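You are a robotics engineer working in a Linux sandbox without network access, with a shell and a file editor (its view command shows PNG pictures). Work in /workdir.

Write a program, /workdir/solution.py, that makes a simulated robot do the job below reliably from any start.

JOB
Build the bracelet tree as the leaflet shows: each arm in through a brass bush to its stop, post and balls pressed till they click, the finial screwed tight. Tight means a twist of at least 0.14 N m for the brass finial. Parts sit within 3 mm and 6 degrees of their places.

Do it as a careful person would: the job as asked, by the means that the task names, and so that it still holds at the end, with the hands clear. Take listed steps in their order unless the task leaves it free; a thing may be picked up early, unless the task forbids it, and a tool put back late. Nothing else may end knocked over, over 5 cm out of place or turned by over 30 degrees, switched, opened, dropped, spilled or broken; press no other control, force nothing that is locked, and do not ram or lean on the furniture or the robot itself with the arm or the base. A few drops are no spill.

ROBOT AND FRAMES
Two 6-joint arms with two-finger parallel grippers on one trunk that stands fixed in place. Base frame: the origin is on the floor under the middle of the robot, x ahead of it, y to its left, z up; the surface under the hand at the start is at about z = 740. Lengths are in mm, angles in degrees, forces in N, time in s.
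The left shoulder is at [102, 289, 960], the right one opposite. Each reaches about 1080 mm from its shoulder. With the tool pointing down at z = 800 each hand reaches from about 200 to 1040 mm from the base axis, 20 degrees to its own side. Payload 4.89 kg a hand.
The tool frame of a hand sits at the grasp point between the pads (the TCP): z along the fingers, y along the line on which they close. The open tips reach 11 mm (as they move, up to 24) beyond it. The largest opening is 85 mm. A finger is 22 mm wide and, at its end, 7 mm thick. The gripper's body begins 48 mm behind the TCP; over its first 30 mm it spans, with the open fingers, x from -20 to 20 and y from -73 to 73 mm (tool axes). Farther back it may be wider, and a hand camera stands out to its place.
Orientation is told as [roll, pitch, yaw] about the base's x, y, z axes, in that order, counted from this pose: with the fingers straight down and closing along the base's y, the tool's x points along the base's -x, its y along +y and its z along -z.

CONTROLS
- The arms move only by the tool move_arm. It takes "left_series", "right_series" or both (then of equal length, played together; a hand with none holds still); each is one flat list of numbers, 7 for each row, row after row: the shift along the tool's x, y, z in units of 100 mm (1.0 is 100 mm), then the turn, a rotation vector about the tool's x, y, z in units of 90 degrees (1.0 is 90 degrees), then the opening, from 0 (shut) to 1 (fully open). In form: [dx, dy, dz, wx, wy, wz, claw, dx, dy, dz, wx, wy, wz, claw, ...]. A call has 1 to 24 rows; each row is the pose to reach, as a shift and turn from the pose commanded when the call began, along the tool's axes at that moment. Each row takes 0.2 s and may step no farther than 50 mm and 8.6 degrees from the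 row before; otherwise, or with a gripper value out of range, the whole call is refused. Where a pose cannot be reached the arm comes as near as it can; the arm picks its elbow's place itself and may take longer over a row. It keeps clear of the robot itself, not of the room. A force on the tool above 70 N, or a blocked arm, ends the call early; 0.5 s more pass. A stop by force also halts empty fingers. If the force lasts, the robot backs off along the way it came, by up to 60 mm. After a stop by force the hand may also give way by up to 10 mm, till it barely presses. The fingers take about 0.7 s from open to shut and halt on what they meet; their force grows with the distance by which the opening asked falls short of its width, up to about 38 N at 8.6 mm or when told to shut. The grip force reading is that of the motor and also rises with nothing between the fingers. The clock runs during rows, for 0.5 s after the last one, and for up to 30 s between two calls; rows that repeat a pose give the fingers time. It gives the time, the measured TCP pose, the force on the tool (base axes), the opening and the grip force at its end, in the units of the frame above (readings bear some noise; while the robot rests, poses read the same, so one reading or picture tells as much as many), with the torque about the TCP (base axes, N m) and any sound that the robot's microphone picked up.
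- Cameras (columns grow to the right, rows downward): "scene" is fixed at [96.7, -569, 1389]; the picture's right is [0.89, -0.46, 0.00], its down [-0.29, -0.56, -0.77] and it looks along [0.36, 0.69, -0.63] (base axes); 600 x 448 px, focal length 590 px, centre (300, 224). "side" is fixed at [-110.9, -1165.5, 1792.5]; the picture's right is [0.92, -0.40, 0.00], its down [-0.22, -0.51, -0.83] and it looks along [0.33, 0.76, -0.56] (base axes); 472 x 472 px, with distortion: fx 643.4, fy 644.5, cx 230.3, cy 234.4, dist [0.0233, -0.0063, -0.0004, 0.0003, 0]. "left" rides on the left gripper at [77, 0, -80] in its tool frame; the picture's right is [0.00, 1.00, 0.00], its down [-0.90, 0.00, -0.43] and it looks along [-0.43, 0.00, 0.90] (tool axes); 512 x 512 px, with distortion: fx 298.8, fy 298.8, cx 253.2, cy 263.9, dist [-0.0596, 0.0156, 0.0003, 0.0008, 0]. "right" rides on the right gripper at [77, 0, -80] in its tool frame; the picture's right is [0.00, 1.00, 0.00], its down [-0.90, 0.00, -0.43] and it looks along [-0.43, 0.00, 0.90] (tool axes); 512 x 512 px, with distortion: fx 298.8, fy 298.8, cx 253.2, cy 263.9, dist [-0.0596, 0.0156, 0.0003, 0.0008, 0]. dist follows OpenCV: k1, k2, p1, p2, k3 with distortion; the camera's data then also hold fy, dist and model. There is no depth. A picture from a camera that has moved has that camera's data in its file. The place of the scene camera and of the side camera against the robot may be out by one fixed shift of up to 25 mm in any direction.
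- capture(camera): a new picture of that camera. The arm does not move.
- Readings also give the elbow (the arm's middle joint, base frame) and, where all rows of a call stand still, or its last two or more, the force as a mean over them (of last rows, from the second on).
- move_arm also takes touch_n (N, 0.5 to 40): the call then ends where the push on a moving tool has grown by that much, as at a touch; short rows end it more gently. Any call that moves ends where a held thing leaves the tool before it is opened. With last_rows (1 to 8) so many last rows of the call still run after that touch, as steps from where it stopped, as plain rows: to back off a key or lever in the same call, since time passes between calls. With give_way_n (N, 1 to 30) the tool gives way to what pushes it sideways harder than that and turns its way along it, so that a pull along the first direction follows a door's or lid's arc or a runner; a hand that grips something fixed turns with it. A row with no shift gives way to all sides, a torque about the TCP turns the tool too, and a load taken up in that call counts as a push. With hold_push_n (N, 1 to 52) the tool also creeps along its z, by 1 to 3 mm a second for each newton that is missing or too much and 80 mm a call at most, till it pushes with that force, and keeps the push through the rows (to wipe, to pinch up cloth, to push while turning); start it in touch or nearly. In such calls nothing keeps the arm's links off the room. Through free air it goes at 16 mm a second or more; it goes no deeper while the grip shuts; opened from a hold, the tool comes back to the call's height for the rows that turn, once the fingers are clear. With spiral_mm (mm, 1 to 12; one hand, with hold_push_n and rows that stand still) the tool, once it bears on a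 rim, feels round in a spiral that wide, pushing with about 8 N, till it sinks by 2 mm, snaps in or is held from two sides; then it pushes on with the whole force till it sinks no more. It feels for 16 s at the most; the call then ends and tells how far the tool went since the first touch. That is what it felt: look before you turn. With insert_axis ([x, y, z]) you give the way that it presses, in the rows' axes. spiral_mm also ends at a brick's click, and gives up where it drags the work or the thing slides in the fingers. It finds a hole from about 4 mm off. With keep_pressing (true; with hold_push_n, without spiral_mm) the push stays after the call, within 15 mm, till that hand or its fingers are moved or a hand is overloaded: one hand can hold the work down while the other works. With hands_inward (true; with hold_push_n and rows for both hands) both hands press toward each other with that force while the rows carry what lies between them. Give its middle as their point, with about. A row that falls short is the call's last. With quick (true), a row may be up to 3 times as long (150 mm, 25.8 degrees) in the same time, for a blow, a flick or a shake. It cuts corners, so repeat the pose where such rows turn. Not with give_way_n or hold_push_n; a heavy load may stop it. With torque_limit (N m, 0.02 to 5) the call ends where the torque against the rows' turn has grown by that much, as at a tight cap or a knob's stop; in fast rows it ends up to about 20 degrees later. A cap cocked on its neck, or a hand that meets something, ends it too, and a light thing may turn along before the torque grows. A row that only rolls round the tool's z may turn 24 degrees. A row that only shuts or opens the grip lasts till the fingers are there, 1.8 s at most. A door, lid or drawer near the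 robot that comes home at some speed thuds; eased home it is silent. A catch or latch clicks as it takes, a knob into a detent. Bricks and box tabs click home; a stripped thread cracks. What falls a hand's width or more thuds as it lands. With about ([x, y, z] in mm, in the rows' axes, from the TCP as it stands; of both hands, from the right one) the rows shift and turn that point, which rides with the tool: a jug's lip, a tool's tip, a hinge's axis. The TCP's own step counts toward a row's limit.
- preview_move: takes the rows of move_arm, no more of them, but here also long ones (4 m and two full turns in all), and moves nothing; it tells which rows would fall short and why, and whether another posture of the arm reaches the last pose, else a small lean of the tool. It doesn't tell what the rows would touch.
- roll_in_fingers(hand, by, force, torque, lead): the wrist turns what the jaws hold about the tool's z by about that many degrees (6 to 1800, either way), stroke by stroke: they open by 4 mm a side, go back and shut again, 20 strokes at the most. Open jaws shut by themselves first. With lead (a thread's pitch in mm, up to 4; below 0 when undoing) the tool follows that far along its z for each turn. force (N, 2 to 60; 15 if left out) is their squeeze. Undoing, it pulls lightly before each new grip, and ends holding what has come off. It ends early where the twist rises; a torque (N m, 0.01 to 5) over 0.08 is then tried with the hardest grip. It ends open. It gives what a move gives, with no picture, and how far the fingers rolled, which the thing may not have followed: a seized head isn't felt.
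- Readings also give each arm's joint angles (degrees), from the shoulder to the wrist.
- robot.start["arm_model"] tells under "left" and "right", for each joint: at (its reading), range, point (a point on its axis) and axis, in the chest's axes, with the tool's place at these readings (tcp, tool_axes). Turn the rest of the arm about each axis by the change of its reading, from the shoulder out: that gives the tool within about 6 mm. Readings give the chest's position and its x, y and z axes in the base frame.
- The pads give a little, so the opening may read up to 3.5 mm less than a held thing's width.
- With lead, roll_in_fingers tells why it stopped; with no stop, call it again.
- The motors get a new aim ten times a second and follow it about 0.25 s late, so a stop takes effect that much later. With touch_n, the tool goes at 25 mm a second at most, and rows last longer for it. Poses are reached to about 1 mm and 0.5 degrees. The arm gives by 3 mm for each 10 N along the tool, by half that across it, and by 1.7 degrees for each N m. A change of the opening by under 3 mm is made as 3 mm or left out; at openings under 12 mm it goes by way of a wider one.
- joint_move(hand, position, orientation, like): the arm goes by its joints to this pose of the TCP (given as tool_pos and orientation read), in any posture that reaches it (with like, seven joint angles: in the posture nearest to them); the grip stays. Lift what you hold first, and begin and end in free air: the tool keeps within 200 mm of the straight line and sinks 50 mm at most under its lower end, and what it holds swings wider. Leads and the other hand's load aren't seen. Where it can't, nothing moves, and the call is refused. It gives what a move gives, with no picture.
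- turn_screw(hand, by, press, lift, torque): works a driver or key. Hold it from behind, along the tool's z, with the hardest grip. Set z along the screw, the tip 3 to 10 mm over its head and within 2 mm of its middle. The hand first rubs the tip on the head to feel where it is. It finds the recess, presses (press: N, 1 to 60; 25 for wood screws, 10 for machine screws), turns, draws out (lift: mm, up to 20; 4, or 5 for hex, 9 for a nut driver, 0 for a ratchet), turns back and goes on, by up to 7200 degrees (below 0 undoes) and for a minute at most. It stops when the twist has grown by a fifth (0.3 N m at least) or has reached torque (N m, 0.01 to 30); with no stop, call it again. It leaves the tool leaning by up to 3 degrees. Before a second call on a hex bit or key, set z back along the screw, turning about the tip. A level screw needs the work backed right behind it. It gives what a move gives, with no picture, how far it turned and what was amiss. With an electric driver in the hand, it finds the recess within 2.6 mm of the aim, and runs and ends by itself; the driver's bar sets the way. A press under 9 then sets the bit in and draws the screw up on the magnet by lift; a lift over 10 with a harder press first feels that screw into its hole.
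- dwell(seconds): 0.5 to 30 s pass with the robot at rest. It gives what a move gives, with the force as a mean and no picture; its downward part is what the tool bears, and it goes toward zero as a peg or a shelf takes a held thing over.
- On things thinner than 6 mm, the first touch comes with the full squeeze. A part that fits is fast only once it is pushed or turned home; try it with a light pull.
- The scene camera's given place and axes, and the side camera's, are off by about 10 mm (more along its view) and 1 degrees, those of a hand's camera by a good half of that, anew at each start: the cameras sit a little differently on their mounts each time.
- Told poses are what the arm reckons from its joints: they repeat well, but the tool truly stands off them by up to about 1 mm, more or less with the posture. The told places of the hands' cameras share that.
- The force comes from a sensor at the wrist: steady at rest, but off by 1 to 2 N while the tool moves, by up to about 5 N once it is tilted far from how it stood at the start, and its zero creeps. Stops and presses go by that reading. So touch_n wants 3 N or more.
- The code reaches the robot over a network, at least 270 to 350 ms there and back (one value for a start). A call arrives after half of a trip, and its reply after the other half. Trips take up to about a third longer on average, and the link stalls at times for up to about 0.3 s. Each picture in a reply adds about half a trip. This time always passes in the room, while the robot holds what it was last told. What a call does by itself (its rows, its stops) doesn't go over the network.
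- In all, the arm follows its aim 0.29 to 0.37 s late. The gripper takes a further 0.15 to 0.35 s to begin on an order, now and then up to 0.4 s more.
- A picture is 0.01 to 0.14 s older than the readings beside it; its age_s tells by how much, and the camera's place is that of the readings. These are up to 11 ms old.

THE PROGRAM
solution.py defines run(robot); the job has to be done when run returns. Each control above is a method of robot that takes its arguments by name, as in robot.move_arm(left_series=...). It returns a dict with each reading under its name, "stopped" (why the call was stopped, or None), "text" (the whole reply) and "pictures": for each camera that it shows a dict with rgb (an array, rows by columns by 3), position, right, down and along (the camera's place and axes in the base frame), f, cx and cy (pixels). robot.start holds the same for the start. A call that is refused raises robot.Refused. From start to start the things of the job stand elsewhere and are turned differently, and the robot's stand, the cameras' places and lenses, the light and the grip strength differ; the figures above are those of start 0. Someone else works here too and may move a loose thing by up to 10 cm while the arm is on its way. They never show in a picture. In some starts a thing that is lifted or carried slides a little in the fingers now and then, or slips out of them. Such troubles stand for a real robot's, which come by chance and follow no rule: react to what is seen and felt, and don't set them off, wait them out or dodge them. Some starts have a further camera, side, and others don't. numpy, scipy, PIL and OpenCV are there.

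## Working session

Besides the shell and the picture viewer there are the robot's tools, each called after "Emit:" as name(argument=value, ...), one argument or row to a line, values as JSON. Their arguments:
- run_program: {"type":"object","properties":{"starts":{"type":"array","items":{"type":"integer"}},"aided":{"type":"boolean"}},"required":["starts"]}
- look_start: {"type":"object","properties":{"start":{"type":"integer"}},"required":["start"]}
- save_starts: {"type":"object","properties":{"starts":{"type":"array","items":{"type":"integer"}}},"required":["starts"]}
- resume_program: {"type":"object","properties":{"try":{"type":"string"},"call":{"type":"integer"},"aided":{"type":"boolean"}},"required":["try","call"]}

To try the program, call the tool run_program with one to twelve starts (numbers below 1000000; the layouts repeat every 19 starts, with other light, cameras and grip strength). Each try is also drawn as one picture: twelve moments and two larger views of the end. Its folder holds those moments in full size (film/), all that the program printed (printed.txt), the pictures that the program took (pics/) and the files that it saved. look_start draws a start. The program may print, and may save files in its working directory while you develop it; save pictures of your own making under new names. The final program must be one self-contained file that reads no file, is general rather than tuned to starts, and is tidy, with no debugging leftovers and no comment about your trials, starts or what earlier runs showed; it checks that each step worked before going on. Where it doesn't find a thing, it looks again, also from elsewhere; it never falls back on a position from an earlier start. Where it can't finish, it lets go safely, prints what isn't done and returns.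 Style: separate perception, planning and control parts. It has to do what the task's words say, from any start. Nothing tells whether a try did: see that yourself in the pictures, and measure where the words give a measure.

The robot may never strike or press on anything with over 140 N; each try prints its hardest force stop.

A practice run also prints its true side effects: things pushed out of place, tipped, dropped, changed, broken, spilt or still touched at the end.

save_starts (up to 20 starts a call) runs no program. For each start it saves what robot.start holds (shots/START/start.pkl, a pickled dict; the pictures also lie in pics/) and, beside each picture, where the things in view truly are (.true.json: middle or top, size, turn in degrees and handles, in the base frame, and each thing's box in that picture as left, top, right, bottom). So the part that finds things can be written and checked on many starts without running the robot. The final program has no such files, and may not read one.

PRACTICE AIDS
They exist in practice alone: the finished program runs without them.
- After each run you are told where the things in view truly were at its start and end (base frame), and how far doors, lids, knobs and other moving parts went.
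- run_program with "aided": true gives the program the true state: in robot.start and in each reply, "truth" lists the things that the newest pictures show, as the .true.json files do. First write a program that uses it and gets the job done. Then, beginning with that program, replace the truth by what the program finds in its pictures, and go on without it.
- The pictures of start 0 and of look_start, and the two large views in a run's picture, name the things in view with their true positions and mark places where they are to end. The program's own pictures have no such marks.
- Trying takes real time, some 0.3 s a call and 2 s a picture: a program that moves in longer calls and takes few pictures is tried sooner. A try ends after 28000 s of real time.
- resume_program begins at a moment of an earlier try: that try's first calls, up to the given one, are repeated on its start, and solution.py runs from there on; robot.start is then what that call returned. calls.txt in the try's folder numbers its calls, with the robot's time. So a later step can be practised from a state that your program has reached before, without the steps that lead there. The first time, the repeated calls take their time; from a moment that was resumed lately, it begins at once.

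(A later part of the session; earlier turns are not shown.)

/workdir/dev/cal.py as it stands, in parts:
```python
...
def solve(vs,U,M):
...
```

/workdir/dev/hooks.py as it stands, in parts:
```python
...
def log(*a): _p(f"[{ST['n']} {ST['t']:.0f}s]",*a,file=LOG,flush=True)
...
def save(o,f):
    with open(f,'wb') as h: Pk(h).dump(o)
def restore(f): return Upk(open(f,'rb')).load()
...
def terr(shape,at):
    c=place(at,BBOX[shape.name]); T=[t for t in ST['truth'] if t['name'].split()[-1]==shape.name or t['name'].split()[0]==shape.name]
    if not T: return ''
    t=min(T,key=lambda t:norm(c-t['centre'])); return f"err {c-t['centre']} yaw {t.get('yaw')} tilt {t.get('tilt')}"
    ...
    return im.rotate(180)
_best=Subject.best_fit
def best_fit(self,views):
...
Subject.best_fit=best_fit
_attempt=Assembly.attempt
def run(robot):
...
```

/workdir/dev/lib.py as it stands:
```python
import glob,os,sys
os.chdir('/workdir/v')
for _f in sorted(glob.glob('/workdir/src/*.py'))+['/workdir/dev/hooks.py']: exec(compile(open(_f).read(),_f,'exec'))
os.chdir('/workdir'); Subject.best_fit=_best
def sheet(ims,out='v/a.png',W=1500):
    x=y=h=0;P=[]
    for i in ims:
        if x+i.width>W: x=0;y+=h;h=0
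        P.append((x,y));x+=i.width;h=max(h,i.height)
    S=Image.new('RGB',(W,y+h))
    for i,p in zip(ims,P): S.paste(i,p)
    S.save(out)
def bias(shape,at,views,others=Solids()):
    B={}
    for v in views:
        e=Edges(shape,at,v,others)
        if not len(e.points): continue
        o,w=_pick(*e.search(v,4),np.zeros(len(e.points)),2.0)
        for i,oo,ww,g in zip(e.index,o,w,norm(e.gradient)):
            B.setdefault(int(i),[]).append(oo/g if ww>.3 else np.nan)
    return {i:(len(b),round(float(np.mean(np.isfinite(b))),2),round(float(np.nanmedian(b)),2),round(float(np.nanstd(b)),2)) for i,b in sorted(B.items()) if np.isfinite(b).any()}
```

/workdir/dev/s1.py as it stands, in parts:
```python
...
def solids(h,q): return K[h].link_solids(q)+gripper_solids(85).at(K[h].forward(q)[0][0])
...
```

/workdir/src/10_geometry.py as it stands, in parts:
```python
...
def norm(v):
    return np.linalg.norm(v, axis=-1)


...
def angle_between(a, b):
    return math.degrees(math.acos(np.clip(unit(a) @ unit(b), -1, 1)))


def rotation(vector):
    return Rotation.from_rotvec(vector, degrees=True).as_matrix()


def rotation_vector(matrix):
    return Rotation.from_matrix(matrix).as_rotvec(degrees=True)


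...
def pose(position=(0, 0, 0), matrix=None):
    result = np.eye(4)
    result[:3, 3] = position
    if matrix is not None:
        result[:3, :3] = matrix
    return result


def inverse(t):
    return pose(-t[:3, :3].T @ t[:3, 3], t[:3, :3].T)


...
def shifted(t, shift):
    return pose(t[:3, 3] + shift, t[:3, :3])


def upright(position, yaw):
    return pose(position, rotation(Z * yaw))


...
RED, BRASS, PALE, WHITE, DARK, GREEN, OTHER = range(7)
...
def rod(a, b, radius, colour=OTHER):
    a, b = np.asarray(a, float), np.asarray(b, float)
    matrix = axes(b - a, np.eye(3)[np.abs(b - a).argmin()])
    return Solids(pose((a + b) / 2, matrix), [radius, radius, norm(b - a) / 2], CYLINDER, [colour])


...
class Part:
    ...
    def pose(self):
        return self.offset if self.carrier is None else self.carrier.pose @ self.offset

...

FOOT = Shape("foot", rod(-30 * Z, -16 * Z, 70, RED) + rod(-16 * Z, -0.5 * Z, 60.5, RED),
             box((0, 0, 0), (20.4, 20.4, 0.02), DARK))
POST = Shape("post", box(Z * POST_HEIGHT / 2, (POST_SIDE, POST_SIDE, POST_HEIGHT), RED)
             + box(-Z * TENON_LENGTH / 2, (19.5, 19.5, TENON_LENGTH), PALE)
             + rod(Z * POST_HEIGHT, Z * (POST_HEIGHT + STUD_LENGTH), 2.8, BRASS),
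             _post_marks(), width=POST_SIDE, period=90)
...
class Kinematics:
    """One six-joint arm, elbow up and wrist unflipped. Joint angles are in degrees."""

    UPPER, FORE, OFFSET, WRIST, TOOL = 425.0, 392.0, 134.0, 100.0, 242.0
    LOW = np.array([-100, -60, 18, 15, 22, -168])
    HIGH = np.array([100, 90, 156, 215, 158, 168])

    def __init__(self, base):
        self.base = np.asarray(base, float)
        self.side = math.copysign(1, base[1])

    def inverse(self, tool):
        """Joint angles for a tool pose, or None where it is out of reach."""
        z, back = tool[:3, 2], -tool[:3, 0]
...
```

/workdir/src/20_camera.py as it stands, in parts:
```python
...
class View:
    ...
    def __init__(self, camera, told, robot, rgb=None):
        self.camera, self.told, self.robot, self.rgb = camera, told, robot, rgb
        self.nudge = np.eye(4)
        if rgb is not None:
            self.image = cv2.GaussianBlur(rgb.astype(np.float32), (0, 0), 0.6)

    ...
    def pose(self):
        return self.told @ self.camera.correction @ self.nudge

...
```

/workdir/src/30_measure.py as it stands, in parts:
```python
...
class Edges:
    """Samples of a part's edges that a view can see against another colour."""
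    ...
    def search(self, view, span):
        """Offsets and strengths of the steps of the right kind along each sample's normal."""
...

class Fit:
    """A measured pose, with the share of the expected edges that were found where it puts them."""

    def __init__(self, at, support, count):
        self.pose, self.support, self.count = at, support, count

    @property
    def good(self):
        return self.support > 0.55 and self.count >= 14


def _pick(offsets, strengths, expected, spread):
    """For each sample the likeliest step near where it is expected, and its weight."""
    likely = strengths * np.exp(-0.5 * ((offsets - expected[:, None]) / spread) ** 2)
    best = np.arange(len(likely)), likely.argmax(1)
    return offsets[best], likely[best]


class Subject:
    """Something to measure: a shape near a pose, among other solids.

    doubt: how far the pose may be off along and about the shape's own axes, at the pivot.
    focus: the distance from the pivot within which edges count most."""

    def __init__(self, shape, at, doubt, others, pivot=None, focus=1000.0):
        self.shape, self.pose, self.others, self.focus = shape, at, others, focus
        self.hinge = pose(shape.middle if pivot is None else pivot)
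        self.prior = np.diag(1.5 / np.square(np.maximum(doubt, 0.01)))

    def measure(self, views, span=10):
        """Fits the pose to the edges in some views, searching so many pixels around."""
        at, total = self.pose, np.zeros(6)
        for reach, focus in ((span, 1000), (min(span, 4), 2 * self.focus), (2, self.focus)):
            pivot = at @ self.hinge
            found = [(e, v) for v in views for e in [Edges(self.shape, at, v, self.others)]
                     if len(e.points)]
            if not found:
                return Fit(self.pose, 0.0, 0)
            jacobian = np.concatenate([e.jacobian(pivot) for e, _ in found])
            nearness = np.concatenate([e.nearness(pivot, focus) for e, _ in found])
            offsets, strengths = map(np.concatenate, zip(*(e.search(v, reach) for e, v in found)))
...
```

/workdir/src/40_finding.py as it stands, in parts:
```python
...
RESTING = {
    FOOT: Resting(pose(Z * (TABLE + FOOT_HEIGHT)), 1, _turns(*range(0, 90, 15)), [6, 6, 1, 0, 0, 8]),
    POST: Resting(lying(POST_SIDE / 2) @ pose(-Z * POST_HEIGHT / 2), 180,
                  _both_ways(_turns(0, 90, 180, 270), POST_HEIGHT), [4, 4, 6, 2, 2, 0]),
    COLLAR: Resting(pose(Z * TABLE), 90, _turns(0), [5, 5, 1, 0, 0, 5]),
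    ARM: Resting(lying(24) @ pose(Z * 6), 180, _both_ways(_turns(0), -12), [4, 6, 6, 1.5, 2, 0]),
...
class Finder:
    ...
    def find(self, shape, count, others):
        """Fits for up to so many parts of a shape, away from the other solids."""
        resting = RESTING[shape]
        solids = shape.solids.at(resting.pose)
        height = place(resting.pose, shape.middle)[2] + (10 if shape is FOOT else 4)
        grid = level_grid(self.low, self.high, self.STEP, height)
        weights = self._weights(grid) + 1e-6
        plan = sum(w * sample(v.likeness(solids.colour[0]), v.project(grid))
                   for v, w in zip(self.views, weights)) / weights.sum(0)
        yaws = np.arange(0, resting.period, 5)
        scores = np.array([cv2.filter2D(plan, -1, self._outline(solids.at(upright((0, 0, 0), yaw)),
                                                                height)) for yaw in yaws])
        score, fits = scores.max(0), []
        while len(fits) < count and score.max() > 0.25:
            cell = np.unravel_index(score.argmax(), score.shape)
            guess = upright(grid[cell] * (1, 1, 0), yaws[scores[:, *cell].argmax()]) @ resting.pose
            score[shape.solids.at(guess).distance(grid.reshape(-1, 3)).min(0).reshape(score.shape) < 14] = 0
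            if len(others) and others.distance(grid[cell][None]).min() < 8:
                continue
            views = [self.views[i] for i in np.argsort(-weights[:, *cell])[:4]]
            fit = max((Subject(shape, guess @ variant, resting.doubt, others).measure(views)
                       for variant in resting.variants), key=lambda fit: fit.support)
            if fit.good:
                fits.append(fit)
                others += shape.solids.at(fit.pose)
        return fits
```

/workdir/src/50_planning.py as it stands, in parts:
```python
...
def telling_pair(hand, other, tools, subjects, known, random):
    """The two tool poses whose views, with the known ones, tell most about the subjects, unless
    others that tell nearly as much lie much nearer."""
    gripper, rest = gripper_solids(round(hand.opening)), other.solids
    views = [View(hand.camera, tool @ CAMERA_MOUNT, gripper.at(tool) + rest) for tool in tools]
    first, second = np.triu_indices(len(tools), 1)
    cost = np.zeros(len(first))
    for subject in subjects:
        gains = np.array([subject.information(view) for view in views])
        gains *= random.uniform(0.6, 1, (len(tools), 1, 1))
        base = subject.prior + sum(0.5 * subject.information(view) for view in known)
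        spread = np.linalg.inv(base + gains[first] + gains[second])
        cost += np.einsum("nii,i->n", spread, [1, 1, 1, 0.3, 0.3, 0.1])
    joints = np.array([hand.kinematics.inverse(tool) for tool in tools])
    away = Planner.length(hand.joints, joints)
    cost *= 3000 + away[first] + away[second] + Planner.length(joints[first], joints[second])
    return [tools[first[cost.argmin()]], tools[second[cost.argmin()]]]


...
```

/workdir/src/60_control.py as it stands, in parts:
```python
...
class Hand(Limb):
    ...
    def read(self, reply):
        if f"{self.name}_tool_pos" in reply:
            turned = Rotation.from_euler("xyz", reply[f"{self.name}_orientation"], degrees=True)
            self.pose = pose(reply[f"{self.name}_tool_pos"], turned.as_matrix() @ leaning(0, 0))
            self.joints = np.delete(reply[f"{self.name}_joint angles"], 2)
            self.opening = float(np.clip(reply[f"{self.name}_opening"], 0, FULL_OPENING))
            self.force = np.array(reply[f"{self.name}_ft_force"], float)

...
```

View /workdir/v/a.png

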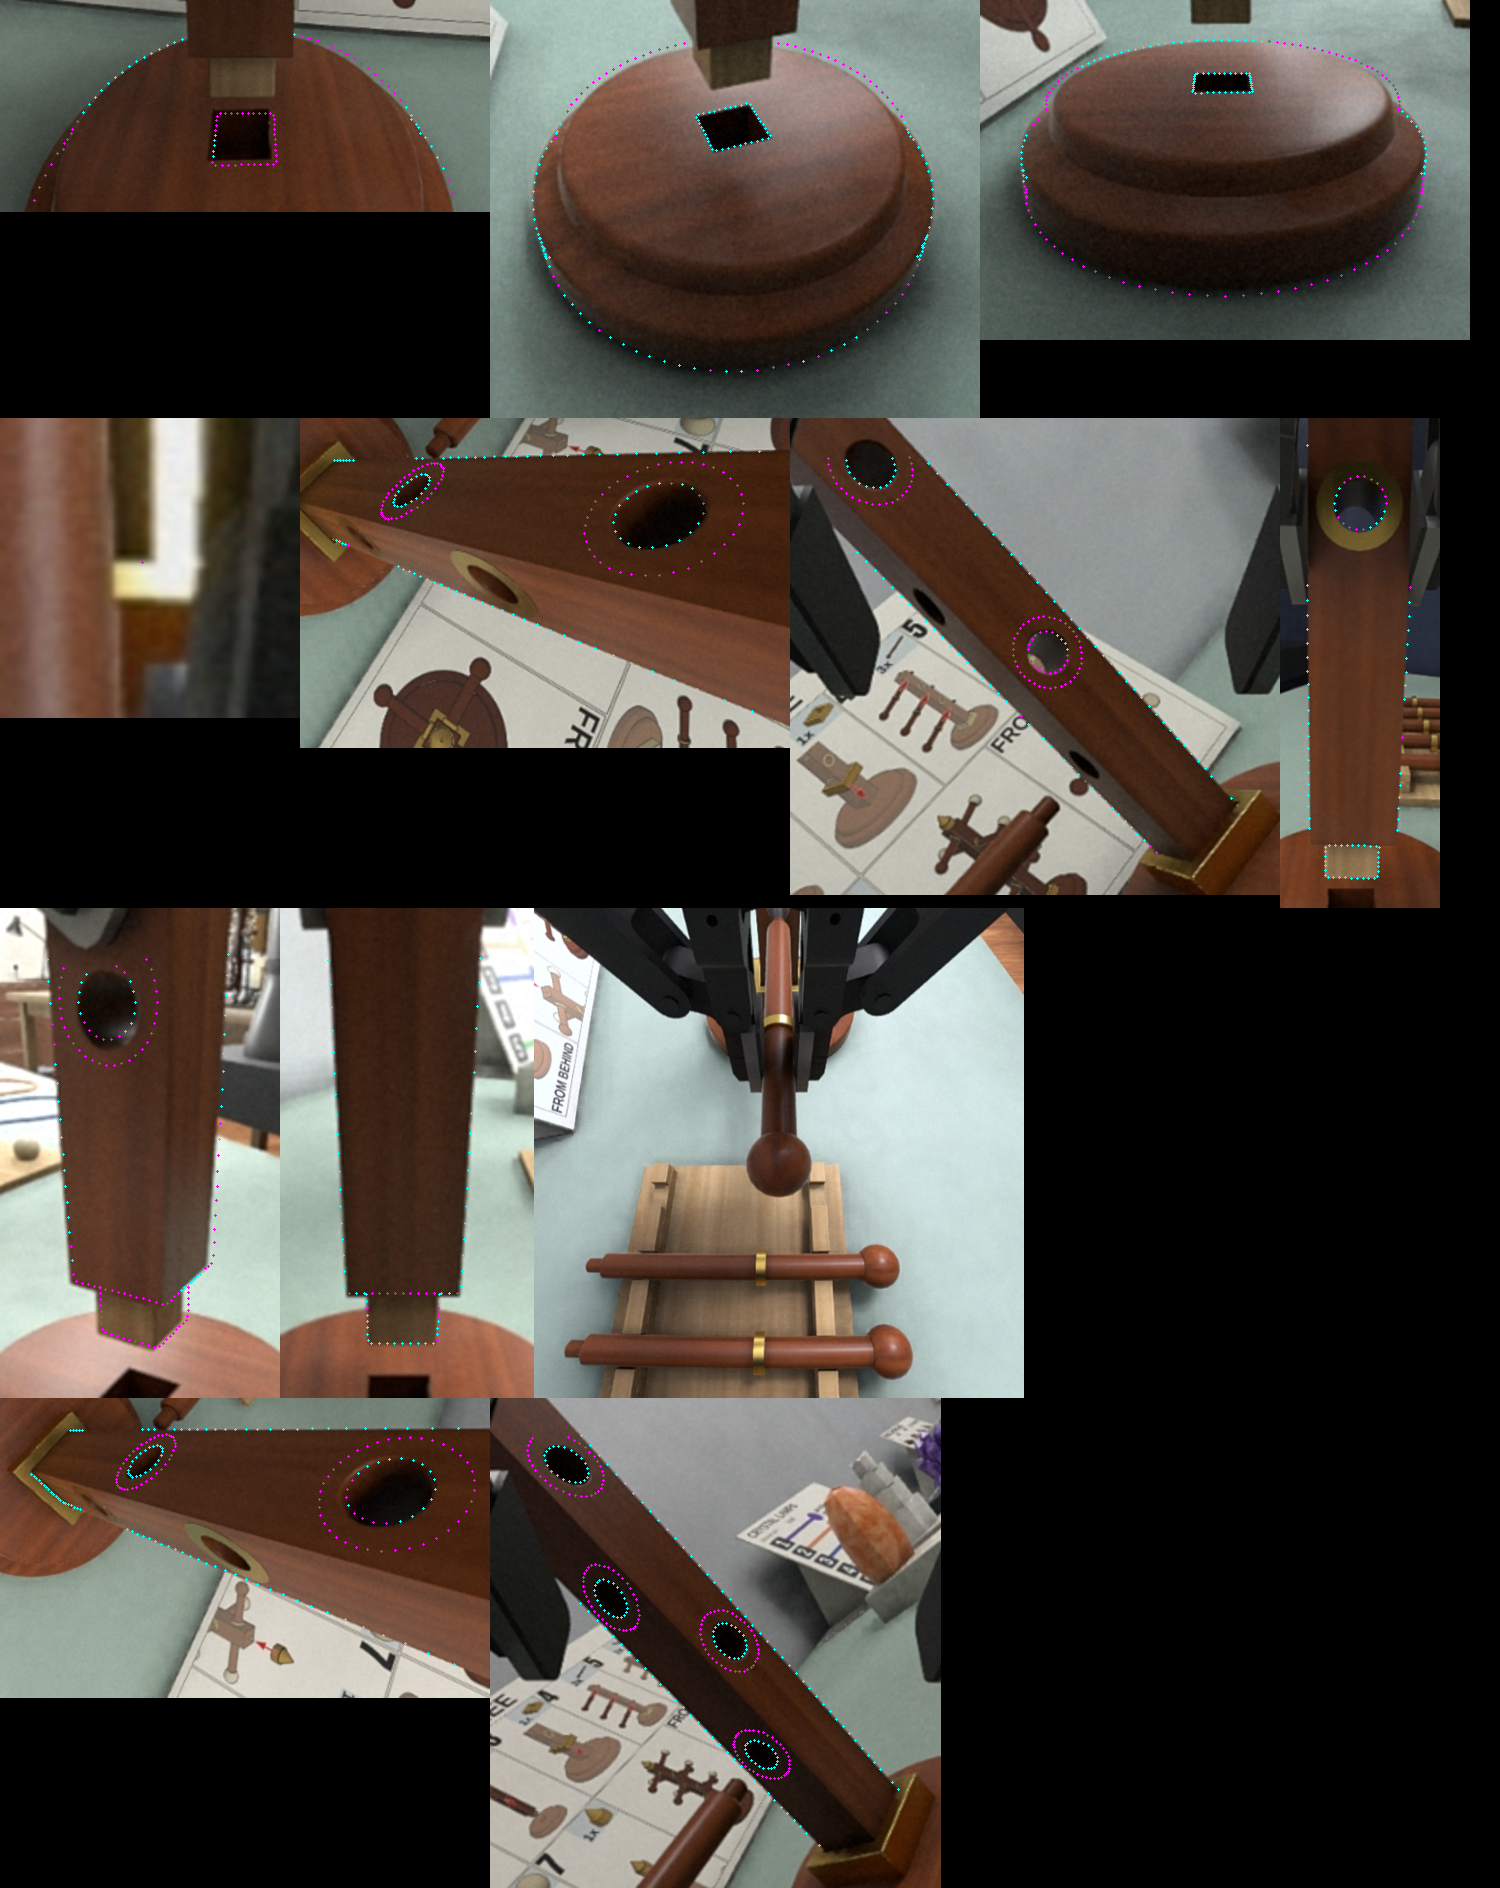

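```bash
cd /workdir; awk -F'[][ ]' '$2>=178 && $2<=212' runs/014_start0/log.txt | cut -c1-150 | awk 'NR>14'; echo; awk -F'[][ ]' '$2>=72 && $2<=77 || $2>=106 && $2<=114|| $2>=158 && $2<=168' runs/014_start4/log.txt | cut -c1-250
```

```text
[190 472s]     mv {'left_series': 24, 'touch_n': 6} [568.7 100.9 919.3] F[ 2.  -2.2  1.7] o45.9   
[191 476s]     mv {'left_series': 24, 'touch_n': 6} [569.4 100.4 857.7] F[ 1.3 -1.2  1.4] o45.9 stopped in row 15 (left hand): the force on the tool c
[192 478s]     mv {'left_series': 2} [568.6 100.7 860.7] F[ 1.8 -1.3  1.4] o45.9   
[193 479s]     mv {'left_series': 14, 'touch_n': 6} [569.4 100.5 857.9] F[ 1.5 -1.7  1.5] o45.9 stopped in row 4 (left hand): the force on the tool ch
[194 481s]     mv {'left_series': 2} [568.6 100.2 860.7] F[ 1.1 -1.5  1. ] o45.9   
[195 482s]     mv {'left_series': 14, 'touch_n': 6} [569.4 100.5 857.6] F[ 1.2 -1.8  2.1] o45.9 stopped in row 4 (left hand): the force on the tool ch
[196 484s]     mv {'left_series': 2} [568.6 100.5 860. ] F[ 4.  -2.   0.8] o45.9   
[197 485s]     mv {'left_series': 14, 'touch_n': 6} [569.  100.3 857. ] F[ 1.1 -1.7  1.3] o45.9 stopped in row 4 (left hand): the force on the tool ch
[198 487s]     mv {'left_series': 2} [568.6 100.4 858.2] F[ 5.5 -1.1  0.2] o45.9   
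[199 488s]     mv {'left_series': 14, 'touch_n': 6} [568.9 100.6 856.9] F[3.3 0.5 0.4] o45.9 stopped in row 4 (left hand): the force on the tool chang
[200 490s]     mv {'left_series': 2} [568.5 100.7 859.5] F[ 5.5 -1.5 -0.4] o45.9   
[201 491s]     mv {'left_series': 14, 'touch_n': 6} [568.6 100.3 856.9] F[ 2.4 -2.1  2.7] o45.9 stopped in row 4 (left hand): the force on the tool ch
[202 493s]     mv {'left_series': 2} [568.5 100.2 859.3] F[ 3.9 -0.2  2.7] o45.9   
[203 494s]     mv {'left_series': 3} [568.5 100.2 859.3] F[ 4.  -0.1  2.9] o45.9   
[204 496s]     mv {'left_series': 3} [568.8 100.2 857.8] F[ 2.2 -1.9  2.6] o45.9   
[205 498s]     mv {'left_series': 3} [568.7 100.3 856.9] F[ 1.6 -1.8  2.4] o45.9   
[206 499s]     mv {'left_series': 3} [569.  100.4 856.7] F[0.6 0.3 2.7] o45.9   
[207 501s]     mv {'left_series': 3} [568.8 100.5 856.7] F[0.9 1.2 3.1] o45.9   
[208 502s]     mv {'left_series': 3} [569.1 100.5 856.5] F[-1.6  4.4  3.7] o45.9   
[209 504s]     mv {'left_series': 3} [569.  100.7 856.5] F[-1.7  4.5  3.6] o45.9   
[209 504s] setback: the collar sticks on the post
[210 508s]     mv {'left_series': 16} [ 567.9  100.2 1073.1] F[ 1.4 -2.6  0.5] o45.9   
[211 514s]     mv {'left_series': 23} [ 578.5   78.  1159.7] F[ 1.1 -0.9 -0.3] o45.9   
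[212 519s]     mv {'left_series': 19} [ 566.3  112.5 1072.9] F[-0.4  0.5 -2. ] o45.9   

[72 164s]     mv {'right_series': 2} [ 436.8 -194.2  768.1] F[ 0.2  1.1 -0.7] o58.4   
[73 166s]     mv {'right_series': 3} [ 436.8 -194.2  768. ] F[1.  0.3 0.1] o30.0   
[74 168s]     mv {'right_series': 5} [ 436.1 -194.3  784.3] F[ 0.   0.3 -2.3] o30.0   
[75 170s]     mv {'right_series': 5} [ 436.5 -194.9  843.8] F[ 0.4  0.8 -1.3] o0.0 stopped in row 5 (right hand): the held thing left the tool; the commanded pose is now the measured one  
[75 170s] setback: the post slipped out of the right hand
[76 173s]     mv {'right_series': 3} [ 436.6 -194.9  843.6] F[ 0.7  0.8 -1.6] o85.0   
[77 175s]     mv {'right_series': 8} [ 343.6 -182.4 1036.8] F[-0.1  0.2 -1.4] o85.0   
[106 240s]     mv {'left_series': 2} [ 330.   479.6 1169.6] F[1.  0.4 0.5] o85.0   
[106 240s] FIT fit_0106_003_foot s0.57 n424 moved [ 0.5  -0.41 -0.05] turn [ 0.06 -0.03  0.38] err [-0.49 -0.01 -0.6 ] yaw -60.0 tilt 0
[106 240s] FIT fit_0106_004_post s0.56 n312 moved [-0.65  0.2   2.33] turn [ 1.24  0.4  -0.97] err [ 0.62 -0.73  1.8 ] yaw 30.0 tilt 0
[107 242s]     mv {'right_series': 4} [546.7 -13.1 892.7] F[ 0.2 -2.1 -1.3] o30.0   
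[108 244s]     mv {'right_series': 2} [546.7 -13.1 892.8] F[-0.4 -2.1 -1.3] o30.0   
[109 245s]     mv {'right_series': 2} [546.7 -13.1 892.8] F[-0.1 -2.1 -1.2] o30.0   
[110 246s]     mv {'right_series': 3} [546.7 -13.1 892.8] F[ 0.  -2.3 -1.4] o30.0   
[111 248s]     mv {'right_series': 3} [546.1 -13.7 890.7] F[ 0.2 -2.3 -0.8] o30.0   
[112 250s]     mv {'right_series': 3} [546.4 -13.1 890.5] F[-0.7 -3.3  2.8] o30.0   
[113 251s]     mv {'right_series': 3} [546.6 -13.4 890.5] F[-1.3 -3.3  8.9] o30.0   
[113 251s] setback: the tenon met the rim of the socket
[114 252s]     mv {'right_series': 3} [546.6 -13.3 912.9] F[ 0.  -2.1 -1.5] o30.0   
[158 350s] FIT fit_0158_009_collar s0.96 n187 moved [-0.49 -0.56 -0.86] turn [-0.   -0.   -0.17] err [-1.21  0.64 -0.92] yaw -96.0 tilt 0
[159 352s]     mv {'left_series': 3} [301.6  94.8 809. ] F[-0.4  2.2 -1.6] o66.3   
[160 355s]     mv {'left_series': 10, 'touch_n': 7} [301.8  94.8 764.4] F[-0.1  2.2 -1.8] o66.3   
[161 357s]     mv {'left_series': 2} [301.8  94.8 764.4] F[-0.2  1.8 -1.9] o66.3   
[162 358s]     mv {'left_series': 2} [301.   95.4 764.3] F[-0.2  2.2 -1.7] o66.3   
[163 359s]     mv {'left_series': 2} [300.5  94.4 764.5] F[-0.1  2.  -1.8] o66.3   
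[164 361s]     mv {'left_series': 2} [300.5  94.4 764.5] F[-0.5  2.2 -2.3] o66.3   
[165 362s]     mv {'left_series': 2} [300.8  95.3 764.6] F[-0.4  2.2 -2.1] o66.3   
[166 364s]     mv {'left_series': 3} [301.   95.2 764.8] F[-0.1  2.3 -1. ] o0.0   
[167 366s]     mv {'left_series': 3} [301.   95.2 764.8] F[-0.3  2.1 -1.3] o0.0   
[167 366s] setback: the left hand shut on 0 mm instead of 46
[168 368s]     mv {'left_series': 6} [301.3  94.2 839. ] F[-0.3  2.6 -2.6] o0.0   
```

```bash
cd /workdir; cat > dev/ed.py <<'EOF'
def sub(f,a,b,n=1):
    f=[g for g in __import__('glob').glob('/workdir/src/*.py')+__import__('glob').glob('/workdir/dev/*.py') if f in g.split('/')[-1]][0]
    s=open(f).read(); assert a in s,(f,a); open(f,'w').write(s.replace(a,b) if n==0 else s.replace(a,b,n))
def cut(f,a,b,new):
    f=[g for g in __import__('glob').glob('/workdir/src/*.py')+__import__('glob').glob('/workdir/dev/*.py') if f in g.split('/')[-1]][0]
    s=open(f).read(); i=s.index(a); j=s.index(b,i+1) if b else len(s); open(f,'w').write(s[:i]+new+s[j:])
EOF
cat > /tmp/e.py <<'EOF'
exec(open('/workdir/dev/ed.py').read())
cut('30_measure','class Fit:',None,'''class Fit:
    """A measured pose, with the number of edges expected there and the share of them found."""

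    def __init__(self, at, found):
        self.pose, self.count = at, len(found)
        self.support = float(np.mean(found)) if len(found) else 0.0

    @property
    def good(self):
        return self.support > 0.42 and self.count >= 14

    @property
    def evidence(self):
        return self.count * (self.support - 0.35)


class Subject:
    """Something to measure: a shape near a pose, among other solids.

    doubt: how far the pose may be off along and about the shape's own axes, at the pivot.
    focus: the distance from the pivot within which edges count most."""

    def __init__(self, shape, at, doubt, others, pivot=None, focus=1000.0):
        self.shape, self.pose, self.others, self.focus = shape, at, others, focus
        self.hinge = pose(shape.middle if pivot is None else pivot)
        self.stiffness = 1.5 / np.square(np.maximum(doubt, 0.01))

    def information(self, view):
        """What a view would tell of the pose: the inverse of its covariance at the pivot."""
        edges, pivot = Edges(self.shape, self.pose, view, self.others), self.pose @ self.hinge
        jacobian, nearness = edges.jacobian(pivot), edges.nearness(pivot, self.focus)
        return (jacobian.T * nearness) @ jacobian / (1 + nearness.sum() / 40)


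def _pick(offsets, strengths, expected, spread):
    """For each sample the likeliest step near where it is expected, and its weight."""
    likely = strengths * np.exp(-0.5 * ((offsets - expected[:, None]) / spread) ** 2)
    best = np.arange(len(likely)), likely.argmax(1)
    return offsets[best], likely[best]


def _fit_edges(subjects, views, span, slack):
    """Fits the subjects' poses, and a small shift of each view, searching so many pixels around."""
    first = 6 * len(subjects)
    prior = np.diag(np.concatenate([*(s.stiffness for s in subjects),
                                    np.full(3 * len(views), 1.5 / slack ** 2)]))
    poses, total = [subject.pose for subject in subjects], np.zeros(len(prior))
    for reach, widening in ((span, 30), (min(span, 4), 2), (2, 1)):
        blocks = []
        for (i, subject), (j, view) in itertools.product(enumerate(subjects), enumerate(views)):
            nudge = slice(first + 3 * j, first + 3 * j + 3)
            view.nudge, pivot = total[nudge].copy(), poses[i] @ subject.hinge
            edges = Edges(subject.shape, poses[i], view, subject.others)
            if len(edges.points):
                jacobian = np.zeros((len(edges.points), len(prior)))
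                jacobian[:, 6 * i:6 * i + 6], jacobian[:, nudge] = edges.jacobian(pivot), -edges.gradient
                blocks.append((jacobian, edges.nearness(pivot, widening * subject.focus),
                               np.full(len(jacobian), i), *edges.search(view, reach)))
        if not blocks:
            return [Fit(subject.pose, []) for subject in subjects]
        jacobian, nearness, owner, offsets, strengths = map(np.concatenate, zip(*blocks))
        step = np.zeros(len(prior))
        for spread in np.geomspace(reach * 0.6, max(0.6, reach * 0.15), 10):
            seen, weights = _pick(offsets, strengths, jacobian @ step, spread)
            weighted = jacobian.T * weights * nearness / max(1.0, spread / 2)
            step = np.linalg.solve(weighted @ jacobian + prior, weighted @ seen - prior @ total)
        total += step
        poses = [at @ s.hinge @ pose(move[:3], rotation(move[3:])) @ inverse(s.hinge)
                 for at, s, move in zip(poses, subjects, step[:first].reshape(-1, 6))]
    found = _pick(offsets, strengths, jacobian @ step, 1.2)[1] > 0.3
    return [Fit(at, found[owner == i]) for i, at in enumerate(poses)]


def measure(subjects, views, slack=0.01):
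    """Fits for subjects that the same views show: a near search, and a wide one if that isn't
    well supported. slack: by how many mm the views may disagree."""
    fits = _fit_edges(subjects, views, 10, slack)
    if min(fit.support for fit in fits) > 0.8:
        return fits
    return max(fits, _fit_edges(subjects, views, 26, slack),
               key=lambda fits: sum(fit.support for fit in fits))


def likeliest(shape, poses, doubt, others, views):
    """The fit, begun from one of some poses, for which the views hold most evidence."""
    return max((_fit_edges([Subject(shape, at, doubt, others)], views, 10, 0.01)[0] for at in poses),
               key=lambda fit: fit.evidence)
''')
sub('20_camera',"self.nudge = np.eye(4)","self.nudge = np.zeros(3)")
sub('20_camera',"return self.told @ self.camera.correction @ self.nudge","return shifted(self.told @ self.camera.correction, self.nudge)")
sub('40_finding','''            fit = max((Subject(shape, guess @ variant, resting.doubt, others).measure(views)
                       for variant in resting.variants), key=lambda fit: fit.support)
            if fit.good:''','''            fit = likeliest(shape, [guess @ v for v in resting.variants], resting.doubt, others, views)
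            if fit.good and fit.support > 0.55:''')
sub('50_planning',"base = subject.prior + sum(","base = np.diag(subject.stiffness) + sum(")
sub('10_geometry',"rod(-16 * Z, -0.5 * Z, 60.5, RED)","rod(-16 * Z, -0.8 * Z, 60, RED)")
sub('10_geometry',"HIGH = np.array([100, 90, 156, 215, 158, 168])","HIGH = np.array([100, 90, 156, 215, 143, 168])")
EOF
python3 /tmp/e.py; cat > dev/m3.py <<'EOF'
exec(open('/workdir/dev/lib.py').read())
for d in ('014_start0','014_start4','014_start12','014_start15','012_start4'):
    for f in sorted(glob.glob(f'runs/{d}/fit*.pkl'))[:1]:
        s,V,fit=restore(f); V[0].nudge=np.zeros(3)
        out=[likeliest(POST,[fit.__dict__['pose']@v],RESTING[POST].doubt,s.others,V) for v in RESTING[POST].variants]
        print(d,[f"{o.support:.2f}/{o.count}/{o.evidence:.0f}" for o in out])
    F=sorted(glob.glob(f'runs/{d}/fit*.pkl'))
    for a,b in zip(F,F[1:]):
        if a.split('_')[-3]==b.split('_')[-3]:
            s1,V,f1=restore(a); s2,_,f2=restore(b)
            for s in (s1,s2): s.stiffness=np.diag(s.prior)
            for v in V: v.nudge=np.zeros(3)
            best=None
            for turn in (0,180):
                for s in (s1,s2):
                    if s.shape is POST and turn: s.pose=s.pose@upright((0,0,0),180); s.hinge=upright((0,0,0),180)@s.hinge
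                g=measure([s1,s2],V,1.0)
                if best is None or g[0].evidence+g[1].evidence>best[0].evidence+best[1].evidence: best,N=g,[v.nudge for v in V]; p1=(g[0].pose@s1.hinge)[:3,3]; p2=(g[1].pose@s2.hinge)[:3,3]
                if not turn: o1=(f1.pose@s1.hinge)[:3,3]; o2=(f2.pose@s2.hinge)[:3,3]
            print('   ',a[-16:-4],s2.shape.name,f"{f1.support:.2f} {f2.support:.2f} -> {best[0].support:.2f} {best[1].support:.2f}",'rel change',(p2-p1)-(o2-o1),'axis',round(angle_between(best[1].pose[:3,2],f2.pose[:3,2]),2),'nudge',norm(np.array(N)))
EOF
sed -i 's/^os.chdir(.\/workdir.); Subject.best_fit=_best/os.chdir("\/workdir"); measure=_measure/' dev/lib.py
python3 - <<'EOF'
exec(open('/workdir/dev/ed.py').read())
cut('hooks','_best=Subject.best_fit','_attempt=','''_measure=measure
def measure(subjects,views,slack=0.01):
    F=_measure(subjects,views,slack); ST['fit']+=1
    name=f"fit_{ST['n']:04d}_{ST['fit']:03d}_{'_'.join(s.shape.name for s in subjects)}"
    for s,f in zip(subjects,F):
        d=inverse(s.pose@s.hinge)@f.pose@s.hinge
        log('FIT',name[4:12],s.shape.name,f"s{f.support:.2f} n{f.count} moved {(f.pose@s.hinge)[:3,3]-(s.pose@s.hinge)[:3,3]} turn {rotation_vector(d[:3,:3])}",terr(s.shape,f.pose))
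    save((subjects,views,F,slack),name+'.pkl')
    return F
''')
EOF
python3 dev/m3.py
```

```text
014_start0 ['1.00/146/95', '0.74/168/65', '1.00/184/120', '0.50/246/38', '0.65/153/45', '0.72/153/56', '0.43/231/18', '0.63/235/67']
    103_003_foot post 0.58 0.60 -> 0.72 0.74 rel change [0.23 0.33 0.05] axis 0.44 nudge [1.75 1.18 1.35]
    129_006_foot post 0.58 0.59 -> 0.70 0.71 rel change [ 0.17  0.21 -0.06] axis 0.38 nudge [1.57 1.22 1.14]
    178_009_post collar 0.70 0.85 -> 0.87 0.85 rel change [ 0.01 -0.09  0.09] axis 0.22 nudge [0.68 0.5  0.41]
    222_011_post collar 0.68 0.79 -> 0.92 0.81 rel change [ 0.09 -0.14  0.14] axis 0.66 nudge [1.36 0.93 0.83]
014_start4 ['1.00/205/133', '0.51/248/39', '1.00/152/99', '0.74/170/67', '0.43/233/19', '0.67/251/80', '0.65/155/47', '0.71/159/57']
    106_003_foot post 0.57 0.56 -> 0.78 0.83 rel change [ 0.91 -1.54 -1.49] axis 1.04 nudge [1.5  1.11 1.18]
    123_005_foot post 0.61 0.55 -> 0.75 0.74 rel change [ 0.84 -1.48 -1.79] axis 1.01 nudge [1.45 1.14 1.18]
    132_007_foot post 0.60 0.66 -> 0.76 0.79 rel change [-0.    0.04 -0.01] axis 0.03 nudge [1.33 1.13 1.13]
    201_012_post collar 0.78 0.81 -> 0.90 0.83 rel change [ 0.01 -0.11  0.03] axis 0.05 nudge [0.64 0.92 1.16]
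    265_016_post arm 0.56 0.90 -> 0.94 0.89 rel change [ 0.01  0.08 -0.01] axis 0.08 nudge [0.46 0.36 0.72]
    319_019_post arm 0.57 0.93 -> 0.95 0.94 rel change [0.14 0.11 0.03] axis 0.02 nudge [0.26 0.51 0.32]
    371_022_post arm 0.66 0.91 -> 0.91 0.91 rel change [-0.04  0.23 -0.1 ] axis 0.02 nudge [0.33 0.69 0.51]
014_start12 ['1.00/178/116', '0.75/178/72', '1.00/250/162', '0.52/256/44', '0.66/166/52', '0.73/184/70', '0.45/245/25', '0.71/296/105']
    105_003_foot post 0.62 0.86 -> 0.70 0.84 rel change [-1.24 -0.53 -0.27] axis 0.06 nudge [1.15 0.69 0.94]
    148_006_post collar 0.59 0.86 -> 0.77 0.87 rel change [-0.07  0.11  0.03] axis 0.06 nudge [0.99 1.17 0.83]
014_start15 ['1.00/183/119', '0.50/244/37', '1.00/144/94', '0.73/166/64', '0.42/229/17', '0.64/230/68', '0.64/151/44', '0.70/152/53']
    088_002_foot post 0.70 0.86 -> 0.78 0.88 rel change [0.05 0.04 0.19] axis 0.1 nudge [1.41 0.8  1.07]
012_start4 ['1.00/204/133', '0.51/248/39', '1.00/152/99', '0.74/170/67', '0.43/233/19', '0.65/250/76', '0.65/155/47', '0.70/159/55']
    090_002_foot post 0.74 0.83 -> 0.77 0.83 rel change [ 0.01 -0.03  0.01] axis 0.02 nudge [0.58 0.55 0.77]
    136_005_post collar 0.90 0.84 -> 0.91 0.85 rel change [ 0.01 -0.11  0.07] axis 0.11 nudge [0.52 0.91 1.36]
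```

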